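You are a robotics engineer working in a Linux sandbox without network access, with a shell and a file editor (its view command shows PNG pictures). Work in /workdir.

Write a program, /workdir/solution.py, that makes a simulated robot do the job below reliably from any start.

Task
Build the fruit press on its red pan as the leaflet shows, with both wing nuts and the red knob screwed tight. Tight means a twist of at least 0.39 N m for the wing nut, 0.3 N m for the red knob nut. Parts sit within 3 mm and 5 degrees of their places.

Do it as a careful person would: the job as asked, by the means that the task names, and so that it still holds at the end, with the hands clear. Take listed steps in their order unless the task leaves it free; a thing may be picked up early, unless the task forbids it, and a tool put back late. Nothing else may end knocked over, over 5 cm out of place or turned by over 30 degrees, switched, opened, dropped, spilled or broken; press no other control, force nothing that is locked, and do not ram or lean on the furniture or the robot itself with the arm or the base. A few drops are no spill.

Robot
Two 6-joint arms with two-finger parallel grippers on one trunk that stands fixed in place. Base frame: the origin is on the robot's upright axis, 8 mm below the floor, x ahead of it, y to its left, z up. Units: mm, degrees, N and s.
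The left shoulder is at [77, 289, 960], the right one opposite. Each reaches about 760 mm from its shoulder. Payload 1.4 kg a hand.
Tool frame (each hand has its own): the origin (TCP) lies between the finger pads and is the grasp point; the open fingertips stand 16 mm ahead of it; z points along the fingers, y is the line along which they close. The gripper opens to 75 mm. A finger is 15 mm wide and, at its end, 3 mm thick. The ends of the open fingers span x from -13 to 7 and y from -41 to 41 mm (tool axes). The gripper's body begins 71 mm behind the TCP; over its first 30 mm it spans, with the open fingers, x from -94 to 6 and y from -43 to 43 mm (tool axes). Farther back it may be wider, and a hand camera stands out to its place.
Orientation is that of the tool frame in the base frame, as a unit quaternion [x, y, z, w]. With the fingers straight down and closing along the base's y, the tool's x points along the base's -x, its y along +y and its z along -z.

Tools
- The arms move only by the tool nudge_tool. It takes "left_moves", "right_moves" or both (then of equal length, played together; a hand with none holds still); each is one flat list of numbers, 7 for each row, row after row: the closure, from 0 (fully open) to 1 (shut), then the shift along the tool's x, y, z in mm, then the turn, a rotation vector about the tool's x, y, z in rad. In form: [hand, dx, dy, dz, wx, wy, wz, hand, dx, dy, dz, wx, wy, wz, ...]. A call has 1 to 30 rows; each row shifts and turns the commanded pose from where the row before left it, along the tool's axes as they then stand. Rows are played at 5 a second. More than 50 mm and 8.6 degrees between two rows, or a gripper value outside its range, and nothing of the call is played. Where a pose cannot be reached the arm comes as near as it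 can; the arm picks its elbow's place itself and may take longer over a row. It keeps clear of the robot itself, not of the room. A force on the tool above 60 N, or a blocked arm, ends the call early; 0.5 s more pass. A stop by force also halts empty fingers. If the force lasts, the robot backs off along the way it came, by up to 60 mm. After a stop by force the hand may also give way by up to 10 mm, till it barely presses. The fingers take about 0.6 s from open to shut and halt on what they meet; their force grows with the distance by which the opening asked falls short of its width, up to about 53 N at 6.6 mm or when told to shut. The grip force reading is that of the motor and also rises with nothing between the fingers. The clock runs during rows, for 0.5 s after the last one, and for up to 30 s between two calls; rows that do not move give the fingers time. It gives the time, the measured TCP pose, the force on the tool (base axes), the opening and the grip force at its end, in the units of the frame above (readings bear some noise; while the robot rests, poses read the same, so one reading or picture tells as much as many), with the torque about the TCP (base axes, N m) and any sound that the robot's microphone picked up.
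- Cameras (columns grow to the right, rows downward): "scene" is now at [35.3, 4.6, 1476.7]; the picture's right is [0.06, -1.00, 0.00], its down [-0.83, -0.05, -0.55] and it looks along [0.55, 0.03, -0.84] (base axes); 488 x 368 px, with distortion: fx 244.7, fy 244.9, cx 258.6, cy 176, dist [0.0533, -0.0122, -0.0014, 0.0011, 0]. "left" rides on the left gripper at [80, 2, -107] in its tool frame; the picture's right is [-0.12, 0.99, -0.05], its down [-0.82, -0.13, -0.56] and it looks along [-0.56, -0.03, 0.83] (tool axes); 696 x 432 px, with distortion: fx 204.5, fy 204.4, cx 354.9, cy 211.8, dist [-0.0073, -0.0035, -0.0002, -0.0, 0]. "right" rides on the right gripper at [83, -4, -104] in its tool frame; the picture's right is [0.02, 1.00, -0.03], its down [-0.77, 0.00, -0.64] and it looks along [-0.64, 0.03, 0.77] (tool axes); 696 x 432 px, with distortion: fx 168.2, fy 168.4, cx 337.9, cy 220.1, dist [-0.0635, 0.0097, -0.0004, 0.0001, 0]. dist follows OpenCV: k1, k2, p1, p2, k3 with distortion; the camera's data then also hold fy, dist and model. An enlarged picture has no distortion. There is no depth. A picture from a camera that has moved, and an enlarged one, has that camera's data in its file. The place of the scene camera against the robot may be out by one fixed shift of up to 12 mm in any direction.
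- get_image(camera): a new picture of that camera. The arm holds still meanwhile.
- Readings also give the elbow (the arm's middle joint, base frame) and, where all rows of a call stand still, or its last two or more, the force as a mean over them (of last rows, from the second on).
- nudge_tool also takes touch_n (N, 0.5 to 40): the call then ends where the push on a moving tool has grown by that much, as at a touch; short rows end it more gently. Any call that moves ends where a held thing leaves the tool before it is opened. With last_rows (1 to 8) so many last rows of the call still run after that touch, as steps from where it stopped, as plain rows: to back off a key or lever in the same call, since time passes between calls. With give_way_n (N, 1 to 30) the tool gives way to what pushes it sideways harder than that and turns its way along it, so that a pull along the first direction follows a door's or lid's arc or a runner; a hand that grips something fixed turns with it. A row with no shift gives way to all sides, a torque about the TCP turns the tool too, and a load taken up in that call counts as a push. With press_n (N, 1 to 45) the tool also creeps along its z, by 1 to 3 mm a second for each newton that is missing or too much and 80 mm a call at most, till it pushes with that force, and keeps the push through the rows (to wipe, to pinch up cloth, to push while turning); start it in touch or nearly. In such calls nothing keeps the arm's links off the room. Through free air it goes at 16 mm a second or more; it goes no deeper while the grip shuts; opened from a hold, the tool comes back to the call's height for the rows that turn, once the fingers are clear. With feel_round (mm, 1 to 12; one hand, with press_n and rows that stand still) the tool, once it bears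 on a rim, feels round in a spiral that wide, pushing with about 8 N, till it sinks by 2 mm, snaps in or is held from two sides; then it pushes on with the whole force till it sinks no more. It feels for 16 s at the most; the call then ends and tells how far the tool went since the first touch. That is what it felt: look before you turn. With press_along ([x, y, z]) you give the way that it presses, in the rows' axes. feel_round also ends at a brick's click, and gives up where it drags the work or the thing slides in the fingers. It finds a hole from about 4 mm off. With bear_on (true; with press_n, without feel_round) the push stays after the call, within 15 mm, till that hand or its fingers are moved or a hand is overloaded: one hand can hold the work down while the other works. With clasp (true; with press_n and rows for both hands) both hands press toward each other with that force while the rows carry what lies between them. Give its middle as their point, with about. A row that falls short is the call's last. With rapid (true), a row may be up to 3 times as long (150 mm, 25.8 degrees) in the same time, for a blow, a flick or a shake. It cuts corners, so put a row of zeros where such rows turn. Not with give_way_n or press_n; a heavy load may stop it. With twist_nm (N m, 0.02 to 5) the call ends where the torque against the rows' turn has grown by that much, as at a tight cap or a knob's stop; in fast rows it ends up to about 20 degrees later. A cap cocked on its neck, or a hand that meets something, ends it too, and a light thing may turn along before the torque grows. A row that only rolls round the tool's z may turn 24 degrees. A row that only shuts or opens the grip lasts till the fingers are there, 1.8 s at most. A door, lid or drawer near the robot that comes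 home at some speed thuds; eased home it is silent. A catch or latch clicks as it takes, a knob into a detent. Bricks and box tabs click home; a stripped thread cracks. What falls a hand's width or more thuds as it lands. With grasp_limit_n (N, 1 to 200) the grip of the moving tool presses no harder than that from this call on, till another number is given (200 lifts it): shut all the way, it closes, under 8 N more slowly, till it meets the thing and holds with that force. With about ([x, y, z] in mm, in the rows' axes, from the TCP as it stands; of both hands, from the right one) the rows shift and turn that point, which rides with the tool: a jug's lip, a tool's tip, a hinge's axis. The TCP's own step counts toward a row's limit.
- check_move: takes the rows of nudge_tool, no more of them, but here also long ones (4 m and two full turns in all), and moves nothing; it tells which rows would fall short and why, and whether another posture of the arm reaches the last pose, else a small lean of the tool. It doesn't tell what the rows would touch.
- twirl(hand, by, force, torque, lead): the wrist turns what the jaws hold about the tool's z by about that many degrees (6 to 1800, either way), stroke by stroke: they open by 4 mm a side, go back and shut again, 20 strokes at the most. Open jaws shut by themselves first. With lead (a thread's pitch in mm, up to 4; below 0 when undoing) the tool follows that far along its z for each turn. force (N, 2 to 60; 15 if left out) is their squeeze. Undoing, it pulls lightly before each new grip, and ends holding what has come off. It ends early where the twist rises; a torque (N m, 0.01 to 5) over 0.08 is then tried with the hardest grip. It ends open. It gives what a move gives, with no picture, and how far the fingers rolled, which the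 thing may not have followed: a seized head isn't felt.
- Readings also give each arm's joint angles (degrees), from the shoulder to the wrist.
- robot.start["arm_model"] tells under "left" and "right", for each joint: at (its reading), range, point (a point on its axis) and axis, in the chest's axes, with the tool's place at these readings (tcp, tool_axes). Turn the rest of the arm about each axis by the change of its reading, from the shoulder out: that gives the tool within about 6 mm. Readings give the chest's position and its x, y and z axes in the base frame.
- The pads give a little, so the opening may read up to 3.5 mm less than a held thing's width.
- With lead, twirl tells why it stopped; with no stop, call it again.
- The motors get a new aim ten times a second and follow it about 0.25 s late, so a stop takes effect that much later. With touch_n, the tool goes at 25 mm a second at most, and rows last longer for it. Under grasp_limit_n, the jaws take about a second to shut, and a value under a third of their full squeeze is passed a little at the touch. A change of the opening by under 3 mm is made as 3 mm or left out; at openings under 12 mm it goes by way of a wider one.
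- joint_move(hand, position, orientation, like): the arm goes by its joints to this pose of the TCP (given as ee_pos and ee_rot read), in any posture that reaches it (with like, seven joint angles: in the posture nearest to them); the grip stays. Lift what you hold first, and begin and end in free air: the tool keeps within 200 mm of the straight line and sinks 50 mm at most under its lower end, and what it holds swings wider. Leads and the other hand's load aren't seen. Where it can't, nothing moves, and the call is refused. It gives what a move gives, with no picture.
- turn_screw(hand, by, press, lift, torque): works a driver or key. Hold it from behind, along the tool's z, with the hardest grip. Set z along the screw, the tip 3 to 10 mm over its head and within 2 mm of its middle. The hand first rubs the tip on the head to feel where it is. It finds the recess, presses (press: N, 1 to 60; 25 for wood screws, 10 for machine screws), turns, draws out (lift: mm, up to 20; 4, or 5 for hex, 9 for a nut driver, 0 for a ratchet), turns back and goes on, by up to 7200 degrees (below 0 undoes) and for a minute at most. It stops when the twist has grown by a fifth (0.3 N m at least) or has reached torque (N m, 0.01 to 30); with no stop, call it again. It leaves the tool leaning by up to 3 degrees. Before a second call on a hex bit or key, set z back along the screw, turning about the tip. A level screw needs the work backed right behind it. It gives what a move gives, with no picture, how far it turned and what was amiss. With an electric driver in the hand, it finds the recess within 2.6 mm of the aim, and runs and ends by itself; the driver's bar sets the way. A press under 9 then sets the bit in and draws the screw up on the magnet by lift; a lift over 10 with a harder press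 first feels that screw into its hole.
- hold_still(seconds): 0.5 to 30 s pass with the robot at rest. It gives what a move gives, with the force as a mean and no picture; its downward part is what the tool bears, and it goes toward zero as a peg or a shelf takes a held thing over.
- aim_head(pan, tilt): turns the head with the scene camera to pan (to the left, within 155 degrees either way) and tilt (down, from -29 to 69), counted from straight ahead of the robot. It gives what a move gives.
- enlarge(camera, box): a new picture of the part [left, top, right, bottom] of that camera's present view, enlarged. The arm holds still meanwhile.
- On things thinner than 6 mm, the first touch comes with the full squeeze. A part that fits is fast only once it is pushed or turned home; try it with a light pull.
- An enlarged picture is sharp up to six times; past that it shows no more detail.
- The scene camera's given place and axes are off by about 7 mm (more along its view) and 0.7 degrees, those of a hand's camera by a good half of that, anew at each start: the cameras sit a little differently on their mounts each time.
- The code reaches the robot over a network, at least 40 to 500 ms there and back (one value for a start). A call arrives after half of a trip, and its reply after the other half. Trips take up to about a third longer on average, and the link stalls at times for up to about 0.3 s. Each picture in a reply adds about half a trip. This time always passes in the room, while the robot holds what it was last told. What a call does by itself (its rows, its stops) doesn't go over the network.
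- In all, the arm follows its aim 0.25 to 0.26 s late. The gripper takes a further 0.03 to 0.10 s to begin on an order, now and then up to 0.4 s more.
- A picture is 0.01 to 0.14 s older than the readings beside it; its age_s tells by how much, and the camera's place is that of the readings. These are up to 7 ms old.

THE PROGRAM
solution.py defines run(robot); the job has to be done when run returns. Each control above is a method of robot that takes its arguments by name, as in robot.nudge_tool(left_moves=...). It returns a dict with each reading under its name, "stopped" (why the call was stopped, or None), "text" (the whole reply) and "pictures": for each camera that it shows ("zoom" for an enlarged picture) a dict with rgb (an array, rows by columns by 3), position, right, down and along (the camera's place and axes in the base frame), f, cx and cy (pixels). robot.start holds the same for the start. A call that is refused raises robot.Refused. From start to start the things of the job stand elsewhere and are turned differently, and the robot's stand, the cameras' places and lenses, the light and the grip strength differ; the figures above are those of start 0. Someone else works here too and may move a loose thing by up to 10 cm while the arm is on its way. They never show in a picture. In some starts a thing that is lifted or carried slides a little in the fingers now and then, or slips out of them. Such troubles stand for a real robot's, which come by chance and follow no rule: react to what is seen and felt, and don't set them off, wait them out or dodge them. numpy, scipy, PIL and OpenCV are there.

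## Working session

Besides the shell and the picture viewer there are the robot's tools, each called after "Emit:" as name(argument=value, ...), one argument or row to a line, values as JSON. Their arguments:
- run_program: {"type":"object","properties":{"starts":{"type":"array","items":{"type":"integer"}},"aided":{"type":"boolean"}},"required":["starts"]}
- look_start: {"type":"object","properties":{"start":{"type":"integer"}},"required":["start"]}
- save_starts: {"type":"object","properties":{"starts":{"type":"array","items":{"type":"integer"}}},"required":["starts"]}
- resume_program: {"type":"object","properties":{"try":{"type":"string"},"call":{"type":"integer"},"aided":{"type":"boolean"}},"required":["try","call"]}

Start 0 reads:
time_s: 0.0
left_ee_pos: [312.9, 113.1, 977.1]
left_ee_rot: [0.002, 1.0, -0.003, -0.002]
left_ft_force: [-0.7, 0.3, 0.0]
left_ft_torque: [-0.01, 0.03, 0.03]
left_width: 75.0
left_gripper_force: 0.0
left_joint angles: [32.1, 17.4, 0.0, 85.2, 77.5, 89.7, 31.9]
left_elbow: [144.0, 246.9, 1211.8]
right_ee_pos: [251.2, -477.0, 975.1]
right_ee_rot: [0.0, 1.0, -0.007, 0.001]
right_ft_force: [1.2, 0.2, 0.5]
right_ft_torque: [0.02, 0.01, 0.03]
right_width: 75.0
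right_gripper_force: 0.0
right_joint angles: [-36.7, 4.3, 0.0, 101.2, 73.9, 90.6, -36.6]
right_elbow: [92.0, -324.0, 1222.9]
chest position: [0.1, -0.0, 960.1]
chest axes: [[1.0, -0.0001, 0.0], [0.0001, 1.0, 0.0], [0.0, 0.0, 1.0]]
head pan, tilt: [3.3, 56.6]
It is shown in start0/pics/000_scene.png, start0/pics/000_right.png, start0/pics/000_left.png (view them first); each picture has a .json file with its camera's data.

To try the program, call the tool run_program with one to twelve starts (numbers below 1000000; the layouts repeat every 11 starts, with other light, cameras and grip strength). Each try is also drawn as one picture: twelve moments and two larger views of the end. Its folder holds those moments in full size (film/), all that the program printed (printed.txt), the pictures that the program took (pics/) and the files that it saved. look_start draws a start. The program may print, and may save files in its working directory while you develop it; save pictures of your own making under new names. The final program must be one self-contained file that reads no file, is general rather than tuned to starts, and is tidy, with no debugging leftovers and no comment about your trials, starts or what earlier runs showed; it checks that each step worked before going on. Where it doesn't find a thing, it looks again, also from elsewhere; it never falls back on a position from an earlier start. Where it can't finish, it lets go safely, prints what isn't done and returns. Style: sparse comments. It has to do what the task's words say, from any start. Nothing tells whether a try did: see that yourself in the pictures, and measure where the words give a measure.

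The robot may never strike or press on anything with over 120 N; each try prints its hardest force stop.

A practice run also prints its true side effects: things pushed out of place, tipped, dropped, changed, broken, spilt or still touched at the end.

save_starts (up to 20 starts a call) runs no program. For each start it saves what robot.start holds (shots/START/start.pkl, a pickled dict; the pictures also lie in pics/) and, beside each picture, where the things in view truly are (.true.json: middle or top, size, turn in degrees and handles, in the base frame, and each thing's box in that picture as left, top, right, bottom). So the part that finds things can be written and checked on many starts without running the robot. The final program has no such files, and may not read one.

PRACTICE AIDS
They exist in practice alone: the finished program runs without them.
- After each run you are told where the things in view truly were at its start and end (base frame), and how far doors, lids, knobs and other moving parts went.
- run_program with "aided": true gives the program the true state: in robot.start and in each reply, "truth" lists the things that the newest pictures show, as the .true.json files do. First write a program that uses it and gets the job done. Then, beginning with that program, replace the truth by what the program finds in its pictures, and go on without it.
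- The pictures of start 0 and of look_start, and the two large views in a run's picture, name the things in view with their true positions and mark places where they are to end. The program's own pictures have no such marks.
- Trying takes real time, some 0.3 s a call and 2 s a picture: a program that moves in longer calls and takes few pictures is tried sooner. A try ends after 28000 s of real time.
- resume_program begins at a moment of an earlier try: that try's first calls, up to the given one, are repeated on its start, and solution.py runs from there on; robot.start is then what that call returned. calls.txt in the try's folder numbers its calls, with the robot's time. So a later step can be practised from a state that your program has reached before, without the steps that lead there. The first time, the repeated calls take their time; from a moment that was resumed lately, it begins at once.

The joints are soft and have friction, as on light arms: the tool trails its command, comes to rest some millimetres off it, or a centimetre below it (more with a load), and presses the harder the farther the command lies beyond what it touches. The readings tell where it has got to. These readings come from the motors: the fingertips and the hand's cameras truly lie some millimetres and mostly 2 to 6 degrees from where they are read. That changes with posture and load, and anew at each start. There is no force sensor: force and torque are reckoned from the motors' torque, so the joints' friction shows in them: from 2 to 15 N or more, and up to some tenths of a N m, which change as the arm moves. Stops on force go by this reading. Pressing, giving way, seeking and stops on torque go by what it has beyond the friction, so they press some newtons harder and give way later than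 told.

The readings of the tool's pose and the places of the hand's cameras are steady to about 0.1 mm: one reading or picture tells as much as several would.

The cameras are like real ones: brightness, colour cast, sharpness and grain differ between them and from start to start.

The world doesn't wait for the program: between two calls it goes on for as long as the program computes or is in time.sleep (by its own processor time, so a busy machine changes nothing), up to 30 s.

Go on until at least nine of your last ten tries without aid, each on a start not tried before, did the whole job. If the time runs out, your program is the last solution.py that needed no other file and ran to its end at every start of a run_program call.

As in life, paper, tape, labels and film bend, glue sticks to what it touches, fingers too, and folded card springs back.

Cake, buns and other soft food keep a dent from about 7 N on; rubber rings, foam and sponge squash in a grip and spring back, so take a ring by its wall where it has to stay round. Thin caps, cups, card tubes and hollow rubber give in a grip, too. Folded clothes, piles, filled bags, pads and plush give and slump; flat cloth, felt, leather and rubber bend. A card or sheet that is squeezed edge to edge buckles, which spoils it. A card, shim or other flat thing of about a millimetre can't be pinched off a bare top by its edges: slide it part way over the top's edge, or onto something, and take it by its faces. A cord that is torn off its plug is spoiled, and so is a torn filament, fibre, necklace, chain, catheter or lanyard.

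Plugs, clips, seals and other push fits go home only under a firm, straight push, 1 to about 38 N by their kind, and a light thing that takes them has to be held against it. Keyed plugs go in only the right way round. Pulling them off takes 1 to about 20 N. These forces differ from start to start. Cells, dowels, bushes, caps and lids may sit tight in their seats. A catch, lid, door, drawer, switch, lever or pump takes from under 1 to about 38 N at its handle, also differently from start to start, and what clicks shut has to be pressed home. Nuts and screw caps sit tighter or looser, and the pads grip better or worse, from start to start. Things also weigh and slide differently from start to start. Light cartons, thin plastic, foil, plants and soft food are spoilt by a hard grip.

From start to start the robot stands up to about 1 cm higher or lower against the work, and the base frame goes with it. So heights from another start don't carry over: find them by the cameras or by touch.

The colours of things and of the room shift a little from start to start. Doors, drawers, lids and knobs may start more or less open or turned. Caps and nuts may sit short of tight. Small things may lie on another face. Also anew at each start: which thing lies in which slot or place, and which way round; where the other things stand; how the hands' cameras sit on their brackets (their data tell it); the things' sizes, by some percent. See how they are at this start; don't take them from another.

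```bash
cd /workdir; ls -laR . | head -50; cat start0/pics/*.json; nproc; free -g; python3 -c "import cv2, scipy, numpy; print(cv2.__version__, scipy.__version__, numpy.__version__)"; python3 --version
```

```text
.:
total 16
drwxr-xr-x  4 agent agent 4096 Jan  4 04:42 .
drwxr-xr-x 22 root  root  4096 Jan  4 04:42 ..
drwxr-xr-x  2 agent agent 4096 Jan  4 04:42 pics
drwxr-xr-x  3 agent agent 4096 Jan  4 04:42 start0

./pics:
total 8
drwxr-xr-x 2 agent agent 4096 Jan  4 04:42 .
drwxr-xr-x 4 agent agent 4096 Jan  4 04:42 ..

./start0:
total 12
drwxr-xr-x 3 agent agent 4096 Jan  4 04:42 .
drwxr-xr-x 4 agent agent 4096 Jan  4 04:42 ..
drwxr-xr-x 2 agent agent 4096 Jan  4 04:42 pics

./start0/pics:
total 1260
drwxr-xr-x 2 agent agent   4096 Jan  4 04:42 .
drwxr-xr-x 3 agent agent   4096 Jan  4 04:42 ..
-rw-r--r-- 1 agent agent    275 Jan  1  1970 000_left.json
-rw-r--r-- 1 agent agent 482616 Jan  1  1970 000_left.png
-rw-r--r-- 1 agent agent    275 Jan  1  1970 000_right.json
-rw-r--r-- 1 agent agent 451477 Jan  1  1970 000_right.png
-rw-r--r-- 1 agent agent    270 Jan  1  1970 000_scene.json
-rw-r--r-- 1 agent agent 331653 Jan  1  1970 000_scene.png
{"position": [233.1, 117.1, 1085.6], "right": [0.1261, 0.9911, 0.0447], "down": [0.8186, -0.1294, 0.5596], "along": [0.5604, -0.0339, -0.8276], "f": 204.5, "cx": 354.9, "cy": 211.8, "fy": 204.4, "dist": [-0.0073, -0.0035, -0.0002, -0.0, 0], "model": "radial", "age_s": 0.017}{"position": [168.1, -479.6, 1079.7], "right": [-0.0215, 0.9997, 0.0126], "down": [0.7706, 0.0085, 0.6373], "along": [0.637, 0.0234, -0.7705], "f": 168.2, "cx": 337.9, "cy": 220.1, "fy": 168.4, "dist": [-0.0635, 0.0097, -0.0004, 0.0001, 0], "model": "radial", "age_s": 0.048}{"position": [35.3, 4.6, 1476.7], "right": [0.0572, -0.9984, 0.0], "down": [-0.8338, -0.0478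, -0.55], "along": [0.5491, 0.0315, -0.8352], "f": 244.7, "cx": 258.6, "cy": 176.0, "fy": 244.9, "dist": [0.0533, -0.0122, -0.0014, 0.0011, 0], "model": "radial", "age_s": 0.041}2
               total        used        free      shared  buff/cache   available
Mem:               3           0           3           0           0           3
Swap:              0           0           0
4.12.0 1.16.1 2.3.5
Python 3.13.15
```

View /workdir/start0/pics/000_scene.png

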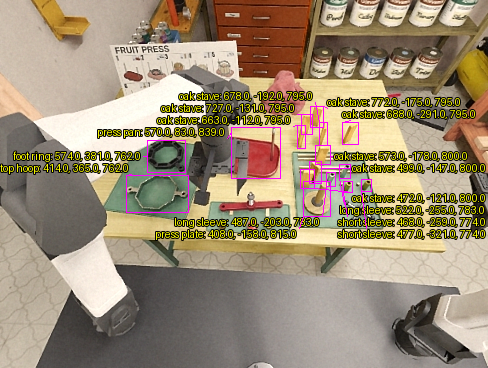

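View /workdir/start0/pics/000_right.png

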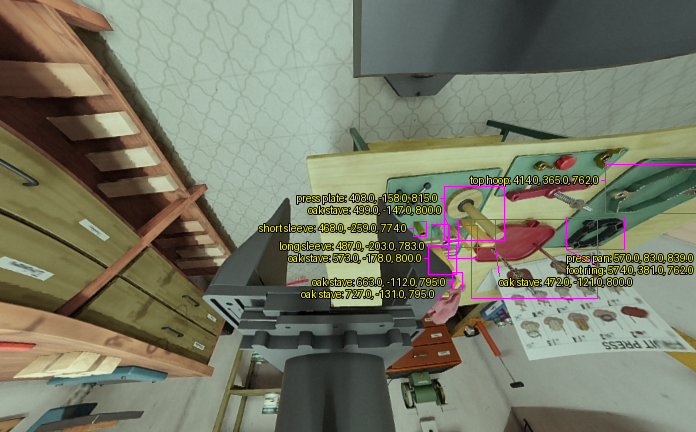

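View /workdir/start0/pics/000_left.png

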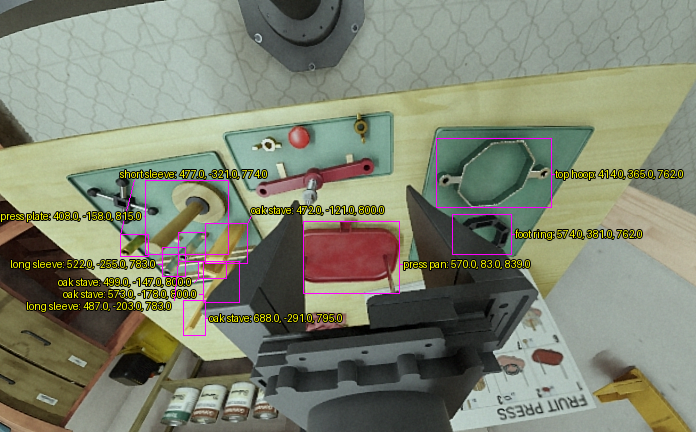

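Emit:
save_starts(
  starts=[0,1,2,3,4,5,6,7,8,9,10],
)

```text
shots/0: start.pkl, pics/000_scene.true.json, pics/000_right.true.json, pics/000_left.true.json
shots/1: start.pkl, pics/000_scene.true.json, pics/000_right.true.json, pics/000_left.true.json
shots/2: start.pkl, pics/000_scene.true.json, pics/000_right.true.json, pics/000_left.true.json
shots/3: start.pkl, pics/000_scene.true.json, pics/000_right.true.json, pics/000_left.true.json
shots/4: start.pkl, pics/000_scene.true.json, pics/000_right.true.json, pics/000_left.true.json
shots/5: start.pkl, pics/000_scene.true.json, pics/000_right.true.json, pics/000_left.true.json
shots/6: start.pkl, pics/000_scene.true.json, pics/000_right.true.json, pics/000_left.true.json
shots/7: start.pkl, pics/000_scene.true.json, pics/000_right.true.json, pics/000_left.true.json
shots/8: start.pkl, pics/000_scene.true.json, pics/000_right.true.json, pics/000_left.true.json
shots/9: start.pkl, pics/000_scene.true.json, pics/000_right.true.json, pics/000_left.true.json
shots/10: start.pkl, pics/000_scene.true.json, pics/000_right.true.json, pics/000_left.true.json
```

```bash
cd /workdir; ls -R shots | head -30; cat shots/0/pics/000_scene.true.json; python3 -c "
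import pickle
d=pickle.load(open('shots/0/start.pkl','rb'))
for k,v in d.items():
    if k!='pictures': print(k,':',v)
print(d['pictures']['scene'].keys())
"
```

```text
shots:
0
1
10
2
3
4
5
6
7
8
9

shots/0:
pics
start.pkl

shots/0/pics:
000_left.json
000_left.png
000_left.true.json
000_right.json
000_right.png
000_right.true.json
000_scene.json
000_scene.png
000_scene.true.json

shots/1:
pics
{"time_s": 0.0, "things": [{"name": "press pan", "centre": [570.0, 83.0, 839.0], "size": [233.0, 176.0, 181.0], "yaw": -96.0, "tilt": 0, "foot_top_z": [748.0, 929.0], "box": [231, 127, 280, 178]}, {"name": "foot ring", "centre": [574.0, 381.0, 762.0], "size": [200.0, 122.0, 17.0], "yaw": -129.0, "tilt": 0, "foot_top_z": [754.0, 770.0], "box": [147, 140, 185, 172]}, {"name": "oak stave", "centre": [499.0, -147.0, 800.0], "size": [32.0, 11.0, 93.0], "yaw": -137.0, "tilt": 0, "foot_top_z": [753.0, 846.0], "box": [309, 161, 321, 183]}, {"name": "oak stave", "centre": [573.0, -178.0, 800.0], "size": [32.0, 11.0, 93.0], "yaw": -81.0, "tilt": 0, "foot_top_z": [753.0, 846.0], "box": [315, 145, 330, 164]}, {"name": "oak stave", "centre": [472.0, -121.0, 800.0], "size": [32.0, 11.0, 93.0], "yaw": 86.0, "tilt": 0, "foot_top_z": [753.0, 846.0], "box": [300, 169, 314, 188]}, {"name": "oak stave", "centre": [688.0, -291.0, 795.0], "size": [32.0, 11.0, 93.0], "yaw": 127.0, "tilt": 0, "foot_top_z": [748.0, 842.0], "box": [342, 122, 358, 144]}, {"name": "oak stave", "centre": [663.0, -112.0, 795.0], "size": [32.0, 11.0, 93.0], "yaw": 3.0, "tilt": 0, "foot_top_z": [748.0, 842.0], "box": [297, 125, 305, 148]}, {"name": "oak stave", "centre": [727.0, -131.0, 795.0], "size": [32.0, 11.0, 93.0], "yaw": -101.0, "tilt": 0, "foot_top_z": [748.0, 842.0], "box": [301, 114, 312, 134]}, {"name": "oak stave",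 "centre": [772.0, -175.0, 795.0], "size": [32.0, 11.0, 93.0], "yaw": 62.0, "tilt": 0, "foot_top_z": [748.0, 842.0], "box": [310, 106, 323, 127]}, {"name": "oak stave", "centre": [678.0, -192.0, 795.0], "size": [32.0, 11.0, 93.0], "yaw": 173.0, "tilt": 0, "foot_top_z": [748.0, 842.0], "box": [319, 122, 327, 145]}, {"name": "long sleeve", "centre": [522.0, -255.0, 783.0], "size": [18.0, 17.0, 61.0], "yaw": 155.0, "tilt": 0, "foot_top_z": [753.0, 814.0], "box": [339, 164, 350, 178]}, {"name": "short sleeve", "centre": [468.0, -259.0, 774.0], "size": [18.0, 17.0, 42.0], "yaw": -105.0, "tilt": 0, "foot_top_z": [753.0, 795.0], "box": [343, 181, 352, 192]}, {"name": "long sleeve", "centre": [487.0, -203.0, 783.0], "size": [18.0, 17.0, 61.0], "yaw": -140.0, "tilt": 0, "foot_top_z": [753.0, 814.0], "box": [326, 172, 335, 186]}, {"name": "short sleeve", "centre": [477.0, -321.0, 774.0], "size": [18.0, 17.0, 42.0], "yaw": -8.0, "tilt": 0, "foot_top_z": [753.0, 795.0], "box": [361, 179, 371, 191]}, {"name": "top hoop", "centre": [414.0, 365.0, 762.0], "size": [200.0, 124.0, 17.0], "yaw": -92.0, "tilt": 0, "foot_top_z": [754.0, 770.0], "box": [126, 175, 188, 212]}, {"name": "press plate", "centre": [408.0, -158.0, 815.0], "size": [84.0, 82.0, 124.0], "yaw": 114.0, "tilt": 0, "foot_top_z": [753.0, 877.0], "box": [303, 181, 330, 216]}]}stopped : None
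text : time_s: 0.0
left_ee_pos: [312.9, 113.1, 977.1]
left_ee_rot: [0.002, 1.0, -0.003, -0.002]
left_ft_force: [-0.7, 0.3, 0.0]
left_ft_torque: [-0.01, 0.03, 0.03]
left_width: 75.0
left_gripper_force: 0.0
left_joint angles: [32.1, 17.4, 0.0, 85.2, 77.5, 89.7, 31.9]
left_elbow: [144.0, 246.9, 1211.8]
right_ee_pos: [251.2, -477.0, 975.1]
right_ee_rot: [0.0, 1.0, -0.007, 0.001]
right_ft_force: [1.2, 0.2, 0.5]
right_ft_torque: [0.02, 0.01, 0.03]
right_width: 75.0
right_gripper_force: 0.0
right_joint angles: [-36.7, 4.3, 0.0, 101.2, 73.9, 90.6, -36.6]
right_elbow: [92.0, -324.0, 1222.9]
chest position: [0.1, -0.0, 960.1]
chest axes: [[1.0, -0.0001, 0.0], [0.0001, 1.0, 0.0], [0.0, 0.0, 1.0]]
head pan, tilt: [3.3, 56.6]
time_s : 0.0
left_ee_pos : [312.9, 113.1, 977.1]
left_ee_rot : [0.002, 1.0, -0.003, -0.002]
left_ft_force : [-0.7, 0.3, 0.0]
left_ft_torque : [-0.01, 0.03, 0.03]
left_width : 75.0
left_gripper_force : 0.0
left_joint angles : [32.1, 17.4, 0.0, 85.2, 77.5, 89.7, 31.9]
left_elbow : [144.0, 246.9, 1211.8]
right_ee_pos : [251.2, -477.0, 975.1]
right_ee_rot : [0.0, 1.0, -0.007, 0.001]
right_ft_force : [1.2, 0.2, 0.5]
right_ft_torque : [0.02, 0.01, 0.03]
right_width : 75.0
right_gripper_force : 0.0
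right_joint angles : [-36.7, 4.3, 0.0, 101.2, 73.9, 90.6, -36.6]
right_elbow : [92.0, -324.0, 1222.9]
chest position : [0.1, -0.0, 960.1]
chest axes : [[1.0, -0.0001, 0.0], [0.0001, 1.0, 0.0], [0.0, 0.0, 1.0]]
head pan, tilt : [3.3, 56.6]
arm_model : {'left': {'at': [32.06, 17.38, 0.0, 85.17, 77.46, 89.68, 31.9], 'range': [[-148.0, 173.0], [-88.0, 118.0], [0.0, 0.0], [2.0, 175.0], [-88.0, 88.0], [2.0, 178.0], [-118.0, 118.0]], 'point': [[60.0, 300.0, -40.9], [76.9, 289.4, 0.0], [76.9, 289.4, 0.0], [143.8, 247.5, 251.9], [357.5, 113.6, 257.3], [391.0, 92.7, 183.2], [357.4, 113.5, 148.0]], 'axis': [[0.0, 0.0, -1.0], [0.5308, 0.8475, 0.0], [0.0, 0.0, 0.0], [0.5308, 0.8475, 0.0], [0.5308, 0.8475, 0.0], [0.8475, -0.5308, -0.0002], [0.0031, 0.0046, 1.0]], 'slides': [False, False, False, False, False, False, False], 'tcp': [313.0, 113.0, 17.1], 'tool_axes': [[-1.0, 0.0028, 0.0031], [0.0028, 1.0, -0.0046], [-0.0031, -0.0046, -1.0]]}, 'right': {'at': [-36.66, 4.33, 0.0, 101.21, 73.9, 90.57, -36.63], 'range': [[-148.0, 173.0], [-88.0, 118.0], [0.0, 0.0], [2.0, 175.0], [-88.0, 88.0], [2.0, 178.0], [-118.0, 118.0]], 'point': [[60.0, -300.0, -40.9], [76.1, -311.9, 0.0], [76.1, -311.9, 0.0], [92.1, -323.8, 263.2], [294.3, -474.3, 255.4], [326.6, -498.4, 181.8], [294.9, -475.3, 146.1]], 'axis': [[0.0, 0.0, 1.0], [0.597, 0.8022, 0.0], [0.0, 0.0, 0.0], [0.597, 0.8022, 0.0], [0.597, 0.8022, 0.0], [-0.8022, 0.597, -0.0098], [0.002, -0.0138, -0.9999]], 'slides': [False, False, False, False, False, False, False], 'tcp': [251.2, -477.1, 15.1], 'tool_axes': [[-1.0, 0.0005, -0.002], [0.0005, 0.9999, -0.0138], [0.002, -0.0138, -0.9999]]}}
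dict_keys(['position', 'right', 'down', 'along', 'f', 'cx', 'cy', 'fy', 'dist', 'model', 'age_s', 'rgb'])
```

```bash
cd /workdir; mkdir -p tmp; python3 -c "
from PIL import Image
ims=[Image.open(f'shots/{i}/pics/000_scene.png') for i in range(11)]
W,H=ims[0].size
for k,rng in enumerate([range(0,6),range(6,11)]):
    m=Image.new('RGB',(W*3,H*2))
    for j,i in enumerate(rng): m.paste(ims[i],((j%3)*W,(j//3)*H))
    m.save(f'tmp/m{k}.png')
"
python3 - <<'E'
import json
for i in range(11):
    seen={}
    print('--',i)
    for c in ['scene','left','right']:
        for t in json.load(open(f'/workdir/shots/{i}/pics/000_{c}.true.json'))['things']:
            k=(t['name'],tuple(t['centre']))
            if k not in seen:
                seen[k]=1; print(t['name'],t['centre'],t['size'],t['yaw'],t['tilt'],t['foot_top_z'], {k:v for k,v in t.items() if k not in('name','centre','size','yaw','tilt','foot_top_z','box')} or '')
E
```

```text
-- 0
press pan [570.0, 83.0, 839.0] [233.0, 176.0, 181.0] -96.0 0 [748.0, 929.0] 
foot ring [574.0, 381.0, 762.0] [200.0, 122.0, 17.0] -129.0 0 [754.0, 770.0] 
oak stave [499.0, -147.0, 800.0] [32.0, 11.0, 93.0] -137.0 0 [753.0, 846.0] 
oak stave [573.0, -178.0, 800.0] [32.0, 11.0, 93.0] -81.0 0 [753.0, 846.0] 
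oak stave [472.0, -121.0, 800.0] [32.0, 11.0, 93.0] 86.0 0 [753.0, 846.0] 
oak stave [688.0, -291.0, 795.0] [32.0, 11.0, 93.0] 127.0 0 [748.0, 842.0] 
oak stave [663.0, -112.0, 795.0] [32.0, 11.0, 93.0] 3.0 0 [748.0, 842.0] 
oak stave [727.0, -131.0, 795.0] [32.0, 11.0, 93.0] -101.0 0 [748.0, 842.0] 
oak stave [772.0, -175.0, 795.0] [32.0, 11.0, 93.0] 62.0 0 [748.0, 842.0] 
oak stave [678.0, -192.0, 795.0] [32.0, 11.0, 93.0] 173.0 0 [748.0, 842.0] 
long sleeve [522.0, -255.0, 783.0] [18.0, 17.0, 61.0] 155.0 0 [753.0, 814.0] 
short sleeve [468.0, -259.0, 774.0] [18.0, 17.0, 42.0] -105.0 0 [753.0, 795.0] 
long sleeve [487.0, -203.0, 783.0] [18.0, 17.0, 61.0] -140.0 0 [753.0, 814.0] 
short sleeve [477.0, -321.0, 774.0] [18.0, 17.0, 42.0] -8.0 0 [753.0, 795.0] 
top hoop [414.0, 365.0, 762.0] [200.0, 124.0, 17.0] -92.0 0 [754.0, 770.0] 
press plate [408.0, -158.0, 815.0] [84.0, 82.0, 124.0] 114.0 0 [753.0, 877.0] 
-- 1
press pan [388.0, -153.0, 843.0] [242.0, 183.0, 188.0] -96.0 0 [749.0, 937.0] 
foot ring [273.0, 156.0, 763.0] [207.0, 127.0, 17.0] 109.0 0 [754.0, 771.0] 
oak stave [315.0, -414.0, 802.0] [33.0, 12.0, 97.0] 111.0 0 [754.0, 851.0] 
oak stave [347.0, -454.0, 802.0] [33.0, 12.0, 97.0] 88.0 0 [754.0, 851.0] 
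oak stave [375.0, -408.0, 802.0] [33.0, 12.0, 97.0] -84.0 0 [754.0, 851.0] 
oak stave [473.0, -420.0, 797.0] [33.0, 12.0, 97.0] 176.0 0 [749.0, 846.0] 
oak stave [505.0, -385.0, 797.0] [33.0, 12.0, 97.0] -22.0 0 [749.0, 846.0] 
oak stave [489.0, -494.0, 797.0] [33.0, 12.0, 97.0] -38.0 0 [749.0, 846.0] 
oak stave [561.0, -546.0, 797.0] [33.0, 12.0, 97.0] 179.0 0 [749.0, 846.0] 
oak stave [399.0, -572.0, 802.0] [33.0, 12.0, 97.0] 88.0 0 [754.0, 851.0] 
long sleeve [268.0, -537.0, 785.0] [18.0, 17.0, 63.0] -71.0 0 [754.0, 817.0] 
short sleeve [273.0, -384.0, 776.0] [18.0, 17.0, 44.0] 15.0 0 [754.0, 797.0] 
long sleeve [270.0, -469.0, 785.0] [18.0, 17.0, 63.0] -151.0 0 [754.0, 817.0] 
short sleeve [283.0, -568.0, 776.0] [18.0, 17.0, 44.0] -139.0 0 [754.0, 797.0] 
top hoop [433.0, 137.0, 763.0] [207.0, 128.0, 17.0] -67.0 0 [754.0, 771.0] 
press plate [207.0, -411.0, 818.0] [87.0, 85.0, 129.0] 163.0 0 [754.0, 883.0] 
-- 2
press pan [496.0, -108.0, 824.0] [236.0, 179.0, 183.0] -77.0 0 [732.0, 916.0] 
foot ring [344.0, 139.0, 746.0] [202.0, 124.0, 17.0] 85.0 0 [737.0, 754.0] 
oak stave [543.0, -373.0, 784.0] [32.0, 11.0, 95.0] -70.0 0 [737.0, 831.0] 
oak stave [422.0, -390.0, 784.0] [32.0, 11.0, 95.0] 102.0 0 [737.0, 831.0] 
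oak stave [478.0, -370.0, 784.0] [32.0, 11.0, 95.0] 29.0 0 [737.0, 831.0] 
oak stave [500.0, -514.0, 784.0] [32.0, 11.0, 95.0] 85.0 0 [737.0, 831.0] 
oak stave [655.0, -417.0, 779.0] [32.0, 11.0, 95.0] 28.0 0 [732.0, 827.0] 
oak stave [639.0, -356.0, 779.0] [32.0, 11.0, 95.0] 123.0 0 [732.0, 827.0] 
oak stave [644.0, -535.0, 779.0] [32.0, 11.0, 95.0] 29.0 0 [732.0, 827.0] 
oak stave [674.0, -484.0, 779.0] [32.0, 11.0, 95.0] 143.0 0 [732.0, 827.0] 
long sleeve [442.0, -355.0, 768.0] [18.0, 17.0, 61.0] -18.0 0 [737.0, 798.0] 
short sleeve [492.0, -421.0, 758.0] [18.0, 17.0, 43.0] 5.0 0 [737.0, 779.0] 
long sleeve [431.0, -312.0, 768.0] [18.0, 17.0, 61.0] 76.0 0 [737.0, 798.0] 
short sleeve [458.0, -520.0, 758.0] [18.0, 17.0, 43.0] 92.0 0 [737.0, 779.0] 
top hoop [517.0, 145.0, 746.0] [202.0, 126.0, 17.0] 74.0 0 [737.0, 754.0] 
press plate [365.0, -344.0, 800.0] [85.0, 83.0, 126.0] -75.0 0 [737.0, 863.0] 
-- 3
press pan [559.0, 142.0, 829.0] [250.0, 189.0, 194.0] -69.0 0 [732.0, 926.0] 
foot ring [379.0, 401.0, 747.0] [214.0, 131.0, 18.0] -42.0 0 [738.0, 756.0] 
oak stave [534.0, -119.0, 787.0] [34.0, 12.0, 100.0] 96.0 0 [737.0, 837.0] 
oak stave [540.0, -178.0, 787.0] [34.0, 12.0, 100.0] 96.0 0 [737.0, 837.0] 
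oak stave [573.0, -228.0, 787.0] [34.0, 12.0, 100.0] 97.0 0 [737.0, 837.0] 
oak stave [583.0, -323.0, 787.0] [34.0, 12.0, 100.0] 139.0 0 [737.0, 837.0] 
oak stave [779.0, -256.0, 782.0] [34.0, 12.0, 100.0] 6.0 0 [732.0, 832.0] 
oak stave [685.0, -169.0, 782.0] [34.0, 12.0, 100.0] -108.0 0 [732.0, 832.0] 
oak stave [711.0, -230.0, 782.0] [34.0, 12.0, 100.0] 133.0 0 [732.0, 832.0] 
oak stave [678.0, -96.0, 782.0] [34.0, 12.0, 100.0] 93.0 0 [732.0, 832.0] 
long sleeve [456.0, -234.0, 770.0] [19.0, 18.0, 65.0] 76.0 0 [737.0, 802.0] 
short sleeve [453.0, -127.0, 760.0] [19.0, 18.0, 45.0] -156.0 0 [737.0, 782.0] 
long sleeve [460.0, -195.0, 770.0] [19.0, 18.0, 65.0] 178.0 0 [737.0, 802.0] 
short sleeve [507.0, -290.0, 760.0] [19.0, 18.0, 45.0] -54.0 0 [737.0, 782.0] 
top hoop [540.0, 424.0, 747.0] [214.0, 133.0, 18.0] 136.0 0 [738.0, 756.0] 
press plate [375.0, -158.0, 804.0] [90.0, 88.0, 133.0] -167.0 0 [737.0, 870.0] 
-- 4
press pan [446.0, -61.0, 841.0] [237.0, 179.0, 184.0] -89.0 0 [750.0, 933.0] 
foot ring [283.0, 207.0, 763.0] [203.0, 124.0, 17.0] 96.0 0 [755.0, 772.0] 
oak stave [444.0, -282.0, 802.0] [32.0, 11.0, 95.0] 95.0 0 [754.0, 849.0] 
oak stave [422.0, -335.0, 802.0] [32.0, 11.0, 95.0] 99.0 0 [754.0, 849.0] 
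oak stave [454.0, -396.0, 802.0] [32.0, 11.0, 95.0] 95.0 0 [754.0, 849.0] 
oak stave [578.0, -409.0, 797.0] [32.0, 11.0, 95.0] -60.0 0 [750.0, 844.0] 
oak stave [487.0, -403.0, 802.0] [32.0, 11.0, 95.0] 117.0 0 [754.0, 849.0] 
oak stave [482.0, -326.0, 802.0] [32.0, 11.0, 95.0] 80.0 0 [754.0, 849.0] 
oak stave [567.0, -345.0, 797.0] [32.0, 11.0, 95.0] -55.0 0 [750.0, 844.0] 
oak stave [619.0, -358.0, 797.0] [32.0, 11.0, 95.0] -83.0 0 [750.0, 844.0] 
long sleeve [388.0, -261.0, 785.0] [18.0, 17.0, 62.0] 15.0 0 [754.0, 816.0] 
short sleeve [412.0, -396.0, 776.0] [18.0, 17.0, 43.0] 53.0 0 [754.0, 797.0] 
long sleeve [366.0, -304.0, 785.0] [18.0, 17.0, 62.0] 15.0 0 [754.0, 816.0] 
short sleeve [388.0, -450.0, 776.0] [18.0, 17.0, 43.0] -96.0 0 [754.0, 797.0] 
top hoop [439.0, 200.0, 763.0] [203.0, 126.0, 17.0] 94.0 0 [755.0, 772.0] 
press plate [294.0, -309.0, 817.0] [85.0, 83.0, 126.0] 65.0 0 [754.0, 880.0] 
-- 5
press pan [516.0, -160.0, 826.0] [245.0, 185.0, 190.0] 100.0 0 [731.0, 921.0] 
foot ring [367.0, 173.0, 744.0] [210.0, 128.0, 18.0] -131.0 0 [735.0, 753.0] 
oak stave [451.0, -369.0, 784.0] [33.0, 12.0, 98.0] 85.0 0 [735.0, 834.0] 
oak stave [417.0, -430.0, 784.0] [33.0, 12.0, 98.0] 71.0 0 [735.0, 834.0] 
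oak stave [466.0, -475.0, 784.0] [33.0, 12.0, 98.0] 73.0 0 [735.0, 834.0] 
oak stave [649.0, -431.0, 780.0] [33.0, 12.0, 98.0] 179.0 0 [731.0, 829.0] 
oak stave [580.0, -396.0, 780.0] [33.0, 12.0, 98.0] 71.0 0 [731.0, 829.0] 
oak stave [556.0, -573.0, 780.0] [33.0, 12.0, 98.0] -53.0 0 [731.0, 829.0] 
oak stave [594.0, -455.0, 780.0] [33.0, 12.0, 98.0] -24.0 0 [731.0, 829.0] 
oak stave [648.0, -506.0, 780.0] [33.0, 12.0, 98.0] 100.0 0 [731.0, 829.0] 
long sleeve [368.0, -302.0, 762.0] [19.0, 18.0, 64.0] 171.0 0 [731.0, 794.0] 
short sleeve [394.0, -467.0, 758.0] [19.0, 18.0, 44.0] -139.0 0 [735.0, 780.0] 
long sleeve [374.0, -437.0, 767.0] [19.0, 18.0, 64.0] -29.0 0 [735.0, 799.0] 
short sleeve [392.0, -519.0, 758.0] [19.0, 18.0, 44.0] 0.0 0 [735.0, 780.0] 
top hoop [522.0, 160.0, 744.0] [210.0, 130.0, 18.0] 87.0 0 [735.0, 753.0] 
press plate [298.0, -362.0, 801.0] [88.0, 86.0, 130.0] 63.0 0 [735.0, 866.0] 
-- 6
press pan [425.0, -86.0, 840.0] [247.0, 187.0, 192.0] -73.0 0 [744.0, 936.0] 
foot ring [263.0, 181.0, 758.0] [212.0, 130.0, 18.0] 102.0 0 [749.0, 767.0] 
oak stave [455.0, -322.0, 799.0] [34.0, 12.0, 99.0] 100.0 0 [749.0, 848.0] 
oak stave [443.0, -365.0, 799.0] [34.0, 12.0, 99.0] 108.0 0 [749.0, 848.0] 
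oak stave [422.0, -481.0, 799.0] [34.0, 12.0, 99.0] -101.0 0 [749.0, 848.0] 
oak stave [486.0, -497.0, 799.0] [34.0, 12.0, 99.0] 100.0 0 [749.0, 848.0] 
oak stave [587.0, -330.0, 794.0] [34.0, 12.0, 99.0] -129.0 0 [744.0, 843.0] 
oak stave [639.0, -475.0, 794.0] [34.0, 12.0, 99.0] 77.0 0 [744.0, 843.0] 
oak stave [687.0, -505.0, 794.0] [34.0, 12.0, 99.0] -2.0 0 [744.0, 843.0] 
oak stave [592.0, -382.0, 794.0] [34.0, 12.0, 99.0] -15.0 0 [744.0, 843.0] 
long sleeve [389.0, -352.0, 782.0] [19.0, 18.0, 64.0] -137.0 0 [749.0, 814.0] 
short sleeve [350.0, -280.0, 767.0] [19.0, 18.0, 45.0] -18.0 0 [744.0, 789.0] 
long sleeve [414.0, -377.0, 782.0] [19.0, 18.0, 64.0] -14.0 0 [749.0, 814.0] 
short sleeve [415.0, -529.0, 772.0] [19.0, 18.0, 45.0] 76.0 0 [749.0, 794.0] 
top hoop [413.0, 221.0, 758.0] [212.0, 131.0, 18.0] -93.0 0 [749.0, 767.0] 
press plate [313.0, -362.0, 815.0] [89.0, 87.0, 132.0] -52.0 0 [749.0, 881.0] 
-- 7
press pan [550.0, 119.0, 835.0] [237.0, 179.0, 184.0] -76.0 0 [743.0, 927.0] 
foot ring [373.0, 418.0, 757.0] [202.0, 124.0, 17.0] -84.0 0 [749.0, 766.0] 
oak stave [556.0, -102.0, 795.0] [32.0, 11.0, 95.0] -99.0 0 [748.0, 843.0] 
oak stave [491.0, -241.0, 795.0] [32.0, 11.0, 95.0] -30.0 0 [748.0, 843.0] 
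oak stave [570.0, -233.0, 795.0] [32.0, 11.0, 95.0] 84.0 0 [748.0, 843.0] 
oak stave [565.0, -289.0, 795.0] [32.0, 11.0, 95.0] 85.0 0 [748.0, 843.0] 
oak stave [741.0, -122.0, 791.0] [32.0, 11.0, 95.0] -58.0 0 [743.0, 838.0] 
oak stave [686.0, -314.0, 791.0] [32.0, 11.0, 95.0] 76.0 0 [743.0, 838.0] 
oak stave [760.0, -290.0, 791.0] [32.0, 11.0, 95.0] 81.0 0 [743.0, 838.0] 
oak stave [595.0, -327.0, 795.0] [32.0, 11.0, 95.0] 3.0 0 [748.0, 843.0] 
long sleeve [553.0, -189.0, 779.0] [18.0, 17.0, 62.0] 164.0 0 [748.0, 810.0] 
short sleeve [521.0, -115.0, 769.0] [18.0, 17.0, 43.0] -68.0 0 [748.0, 791.0] 
long sleeve [514.0, -149.0, 779.0] [18.0, 17.0, 62.0] 12.0 0 [748.0, 810.0] 
short sleeve [491.0, -298.0, 769.0] [18.0, 17.0, 43.0] -76.0 0 [748.0, 791.0] 
top hoop [526.0, 436.0, 757.0] [202.0, 126.0, 17.0] 135.0 0 [749.0, 766.0] 
press plate [449.0, -119.0, 811.0] [85.0, 83.0, 126.0] 30.0 0 [748.0, 874.0] 
-- 8
press pan [574.0, 112.0, 842.0] [244.0, 185.0, 190.0] -84.0 0 [748.0, 937.0] 
foot ring [384.0, 374.0, 761.0] [209.0, 128.0, 18.0] -95.0 0 [753.0, 770.0] 
oak stave [515.0, -105.0, 801.0] [33.0, 12.0, 98.0] 97.0 0 [753.0, 850.0] 
oak stave [548.0, -155.0, 801.0] [33.0, 12.0, 98.0] 103.0 0 [753.0, 850.0] 
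oak stave [548.0, -215.0, 801.0] [33.0, 12.0, 98.0] 86.0 0 [753.0, 850.0] 
oak stave [644.0, -94.0, 797.0] [33.0, 12.0, 98.0] 166.0 0 [748.0, 845.0] 
oak stave [571.0, -99.0, 801.0] [33.0, 12.0, 98.0] 97.0 0 [753.0, 850.0] 
oak stave [578.0, -157.0, 801.0] [33.0, 12.0, 98.0] 97.0 0 [753.0, 850.0] 
oak stave [674.0, -210.0, 797.0] [33.0, 12.0, 98.0] 124.0 0 [748.0, 845.0] 
oak stave [742.0, -280.0, 797.0] [33.0, 12.0, 98.0] 57.0 0 [748.0, 845.0] 
long sleeve [447.0, -132.0, 784.0] [19.0, 18.0, 64.0] 170.0 0 [753.0, 816.0] 
short sleeve [484.0, -202.0, 775.0] [19.0, 18.0, 44.0] 107.0 0 [753.0, 797.0] 
long sleeve [463.0, -254.0, 784.0] [19.0, 18.0, 64.0] -177.0 0 [753.0, 816.0] 
short sleeve [501.0, -282.0, 775.0] [19.0, 18.0, 44.0] 166.0 0 [753.0, 797.0] 
top hoop [543.0, 405.0, 761.0] [209.0, 130.0, 18.0] -112.0 0 [753.0, 770.0] 
press plate [344.0, -150.0, 818.0] [88.0, 86.0, 130.0] -69.0 0 [753.0, 883.0] 
-- 9
press pan [483.0, 151.0, 839.0] [232.0, 175.0, 180.0] -87.0 0 [749.0, 929.0] 
foot ring [305.0, 425.0, 762.0] [198.0, 121.0, 17.0] 98.0 0 [754.0, 771.0] 
oak stave [508.0, -241.0, 800.0] [32.0, 11.0, 93.0] 72.0 0 [754.0, 846.0] 
oak stave [420.0, -255.0, 800.0] [32.0, 11.0, 93.0] 10.0 0 [754.0, 846.0] 
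oak stave [504.0, -174.0, 800.0] [32.0, 11.0, 93.0] -66.0 0 [754.0, 846.0] 
oak stave [482.0, -278.0, 800.0] [32.0, 11.0, 93.0] 93.0 0 [754.0, 846.0] 
oak stave [623.0, -73.0, 795.0] [32.0, 11.0, 93.0] -163.0 0 [749.0, 842.0] 
oak stave [618.0, -262.0, 795.0] [32.0, 11.0, 93.0] 84.0 0 [749.0, 842.0] 
oak stave [721.0, -65.0, 795.0] [32.0, 11.0, 93.0] -24.0 0 [749.0, 842.0] 
oak stave [516.0, -300.0, 800.0] [32.0, 11.0, 93.0] -82.0 0 [754.0, 846.0] 
long sleeve [445.0, -195.0, 784.0] [18.0, 17.0, 60.0] -141.0 0 [754.0, 814.0] 
short sleeve [401.0, -103.0, 775.0] [18.0, 17.0, 42.0] 126.0 0 [754.0, 795.0] 
long sleeve [409.0, -152.0, 784.0] [18.0, 17.0, 60.0] 56.0 0 [754.0, 814.0] 
short sleeve [406.0, -292.0, 775.0] [18.0, 17.0, 42.0] 53.0 0 [754.0, 795.0] 
top hoop [464.0, 441.0, 762.0] [198.0, 123.0, 17.0] -49.0 0 [754.0, 771.0] 
press plate [314.0, -135.0, 815.0] [83.0, 81.0, 123.0] -152.0 0 [754.0, 877.0] 
-- 10
press pan [553.0, 130.0, 840.0] [234.0, 177.0, 182.0] -95.0 0 [749.0, 931.0] 
foot ring [361.0, 424.0, 763.0] [201.0, 123.0, 17.0] 126.0 0 [755.0, 772.0] 
oak stave [511.0, -114.0, 801.0] [32.0, 11.0, 94.0] 107.0 0 [754.0, 848.0] 
oak stave [538.0, -163.0, 801.0] [32.0, 11.0, 94.0] 89.0 0 [754.0, 848.0] 
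oak stave [556.0, -210.0, 801.0] [32.0, 11.0, 94.0] 79.0 0 [754.0, 848.0] 
oak stave [674.0, -202.0, 796.0] [32.0, 11.0, 94.0] -71.0 0 [749.0, 843.0] 
oak stave [795.0, -175.0, 796.0] [32.0, 11.0, 94.0] -165.0 0 [749.0, 843.0] 
oak stave [695.0, -124.0, 796.0] [32.0, 11.0, 94.0] -147.0 0 [749.0, 843.0] 
oak stave [611.0, -164.0, 801.0] [32.0, 11.0, 94.0] 96.0 0 [754.0, 848.0] 
oak stave [731.0, -282.0, 796.0] [32.0, 11.0, 94.0] -68.0 0 [749.0, 843.0] 
long sleeve [488.0, -264.0, 785.0] [18.0, 17.0, 61.0] -58.0 0 [754.0, 815.0] 
short sleeve [466.0, -115.0, 775.0] [18.0, 17.0, 42.0] 72.0 0 [754.0, 796.0] 
long sleeve [497.0, -78.0, 785.0] [18.0, 17.0, 61.0] 161.0 0 [754.0, 815.0] 
short sleeve [514.0, -210.0, 775.0] [18.0, 17.0, 42.0] 54.0 0 [754.0, 796.0] 
top hoop [522.0, 441.0, 763.0] [201.0, 124.0, 17.0] -130.0 0 [755.0, 772.0] 
press plate [370.0, -118.0, 817.0] [84.0, 82.0, 125.0] -118.0 0 [754.0, 879.0] 
```

View /workdir/tmp/m0.png

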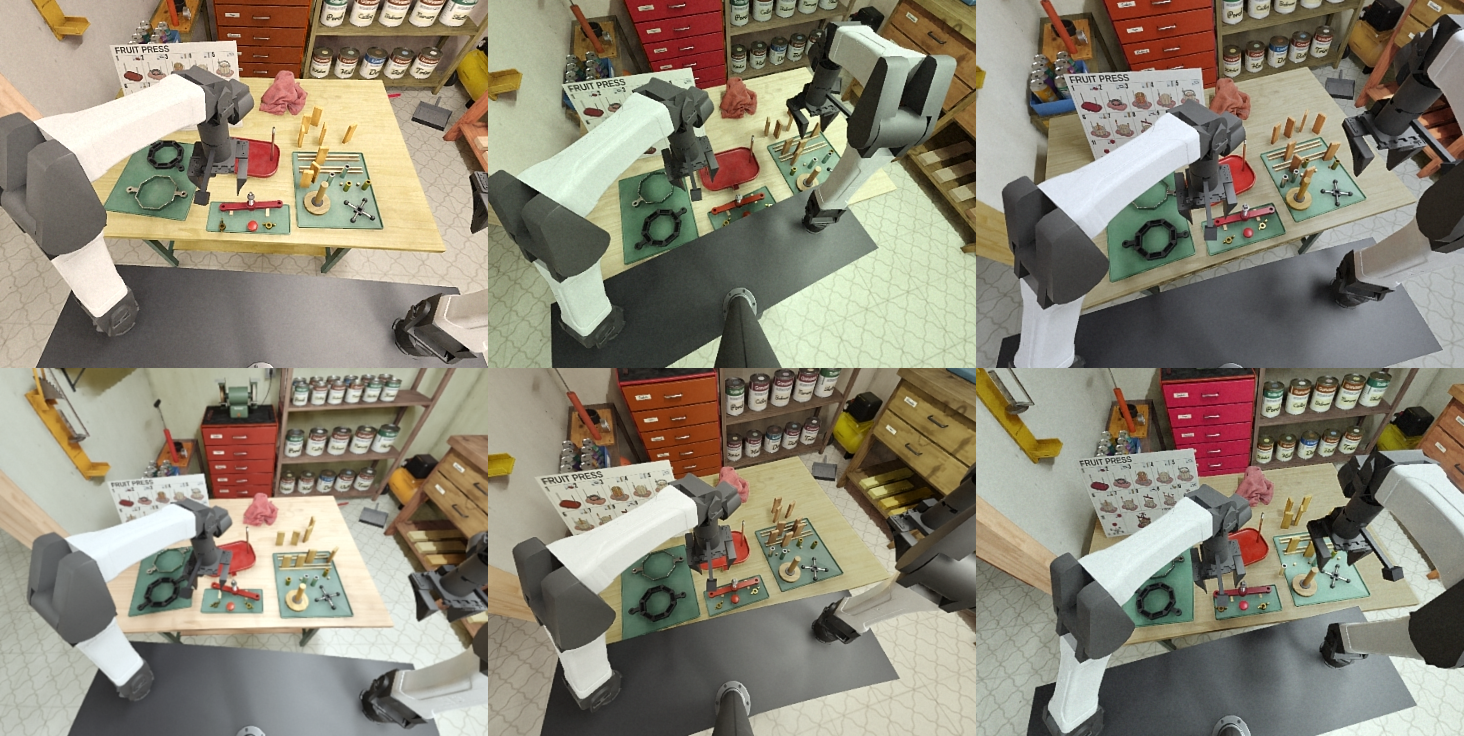

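View /workdir/tmp/m1.png

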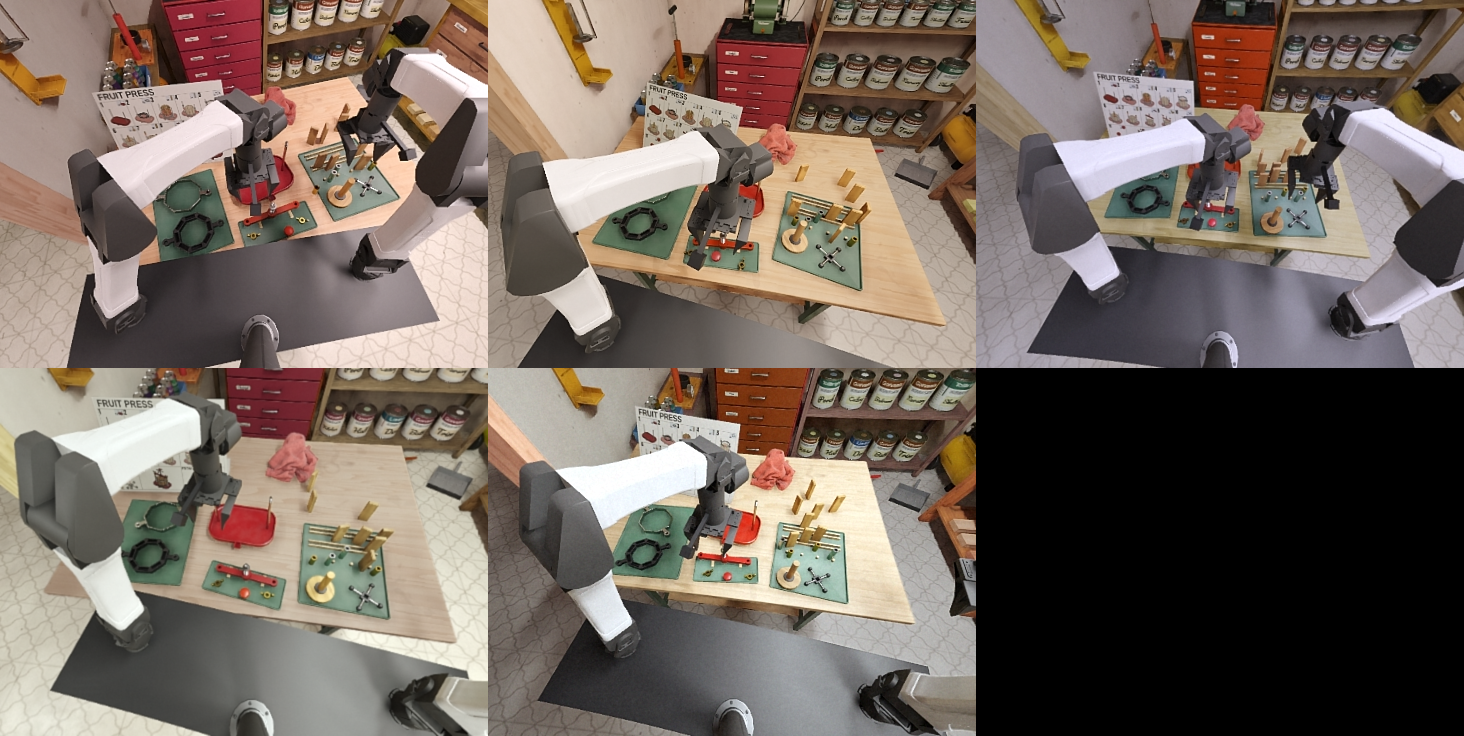

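```bash
cd /workdir; cat > solution.py <<'E'
import numpy as np, pickle
from scipy.spatial.transform import Rotation as Ro
def run(robot):
    s=robot.start
    print([k for k in dir(robot) if not k.startswith('_')])
    r=robot.joint_move(hand='left',position=[150,600,1050],orientation=Ro.from_euler('z',70,degrees=True).__mul__(Ro.from_quat([0,1,0,0])).as_quat().tolist())
    print(r['text']); print(r.keys())
    r=robot.get_image(camera='scene'); print(r['text'])
    for box in ([105,35,245,140],[105,35,180,91],[170,35,245,91],[105,75,180,131],[170,75,245,131],[200,185,295,245],[225,115,300,185],[285,140,390,235],[105,130,205,220],[290,100,370,160]):
        r=robot.enlarge(camera='scene',box=box); print(r['text'])
        print({k:(v if k!='rgb' else v.shape) for k,v in r['pictures']['zoom'].items()})
E
```

```text
(no output)
```

Emit:
run_program(
  starts=[0],
  aided=true,
)

```text
start 0: the program crashed; ended at 0 s after 1 calls; force stops 0; side effects: none; picture: runs/002_start0/film.png
truly, at the start (base frame, mm): press pan middle [570.0, 83.0, 839.0], turned -96.0 degrees; foot ring middle [574.0, 381.0, 762.0], turned -129.0 degrees; oak stave middle [499.0, -147.0, 800.0], turned -137.0 degrees; oak stave middle [573.0, -178.0, 800.0], turned -81.0 degrees; oak stave middle [472.0, -121.0, 800.0], turned 86.0 degrees; oak stave middle [688.0, -291.0, 795.0], turned 127.0 degrees; oak stave middle [663.0, -112.0, 795.0], turned 3.0 degrees; oak stave middle [727.0, -131.0, 795.0], turned -101.0 degrees; oak stave middle [772.0, -175.0, 795.0], turned 62.0 degrees; oak stave middle [678.0, -192.0, 795.0], turned 173.0 degrees; long sleeve middle [522.0, -255.0, 783.0], turned 155.0 degrees; short sleeve middle [468.0, -259.0, 774.0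], turned -105.0 degrees; long sleeve middle [487.0, -203.0, 783.0], turned -140.0 degrees; short sleeve middle [477.0, -321.0, 774.0], turned -8.0 degrees; top hoop middle [414.0, 365.0, 762.0], turned -92.0 degrees; press plate middle [408.0, -158.0, 815.0], turned 114.0 degrees
truly, at the end (base frame, mm): press pan middle [570.0, 83.0, 839.0], turned -96.0 degrees; foot ring middle [574.0, 381.0, 762.0], turned -129.0 degrees; oak stave middle [499.0, -147.0, 800.0], turned -137.0 degrees; oak stave middle [573.0, -178.0, 800.0], turned -81.0 degrees; oak stave middle [472.0, -121.0, 800.0], turned 86.0 degrees; oak stave middle [688.0, -291.0, 795.0], turned 127.0 degrees; oak stave middle [663.0, -112.0, 795.0], turned 3.0 degrees; oak stave middle [727.0, -131.0, 795.0], turned -101.0 degrees; oak stave middle [772.0, -175.0, 795.0], turned 62.0 degrees; oak stave middle [678.0, -192.0, 795.0], turned 173.0 degrees; long sleeve middle [522.0, -255.0, 783.0], turned 155.0 degrees; short sleeve middle [468.0, -259.0, 774.0], turned -105.0 degrees; long sleeve middle [487.0, -203.0, 783.0], turned -140.0 degrees; short sleeve middle [477.0, -321.0, 774.0], turned -8.0 degrees; top hoop middle [414.0, 365.0, 762.0], turned -92.0 degrees; press plate middle [408.0, -158.0, 815.0], turned 114.0 degrees
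['Refused', 'start']
Traceback (most recent call last):
  File "solution.py", line 6, in run
    r=robot.joint_move(hand='left',position=[150,600,1050],orientation=Ro.from_euler('z',70,degrees=True).__mul__(Ro.from_quat([0,1,0,0])).as_quat().tolist())
Refused: it found no way there; nothing moved
```

```bash
cd /workdir; cat > solution.py <<'E'
import numpy as np, pickle
from scipy.spatial.transform import Rotation as Ro
def run(robot):
    s=robot.start
    rows=[0,5,30,-3,0,0,0]*14
    r=robot.check_move(left_moves=rows); print(r['text'])
    r=robot.nudge_tool(left_moves=rows)
    print(r['text']); print(r.keys(), r['pictures'].keys())
    r=robot.get_image(camera='scene'); print(r['text'])
    for box in ([105,35,245,140],[105,35,180,91],[170,35,245,91],[105,75,180,131],[170,75,245,131],[200,185,295,245],[225,115,300,185],[285,140,390,235],[105,130,205,220],[290,100,370,160]):
        r=robot.enlarge(camera='scene',box=box); print(r['text'])
        print({k:(v if k!='rgb' else v.shape) for k,v in r['pictures']['zoom'].items()})
E
```

```text
(no output)
```

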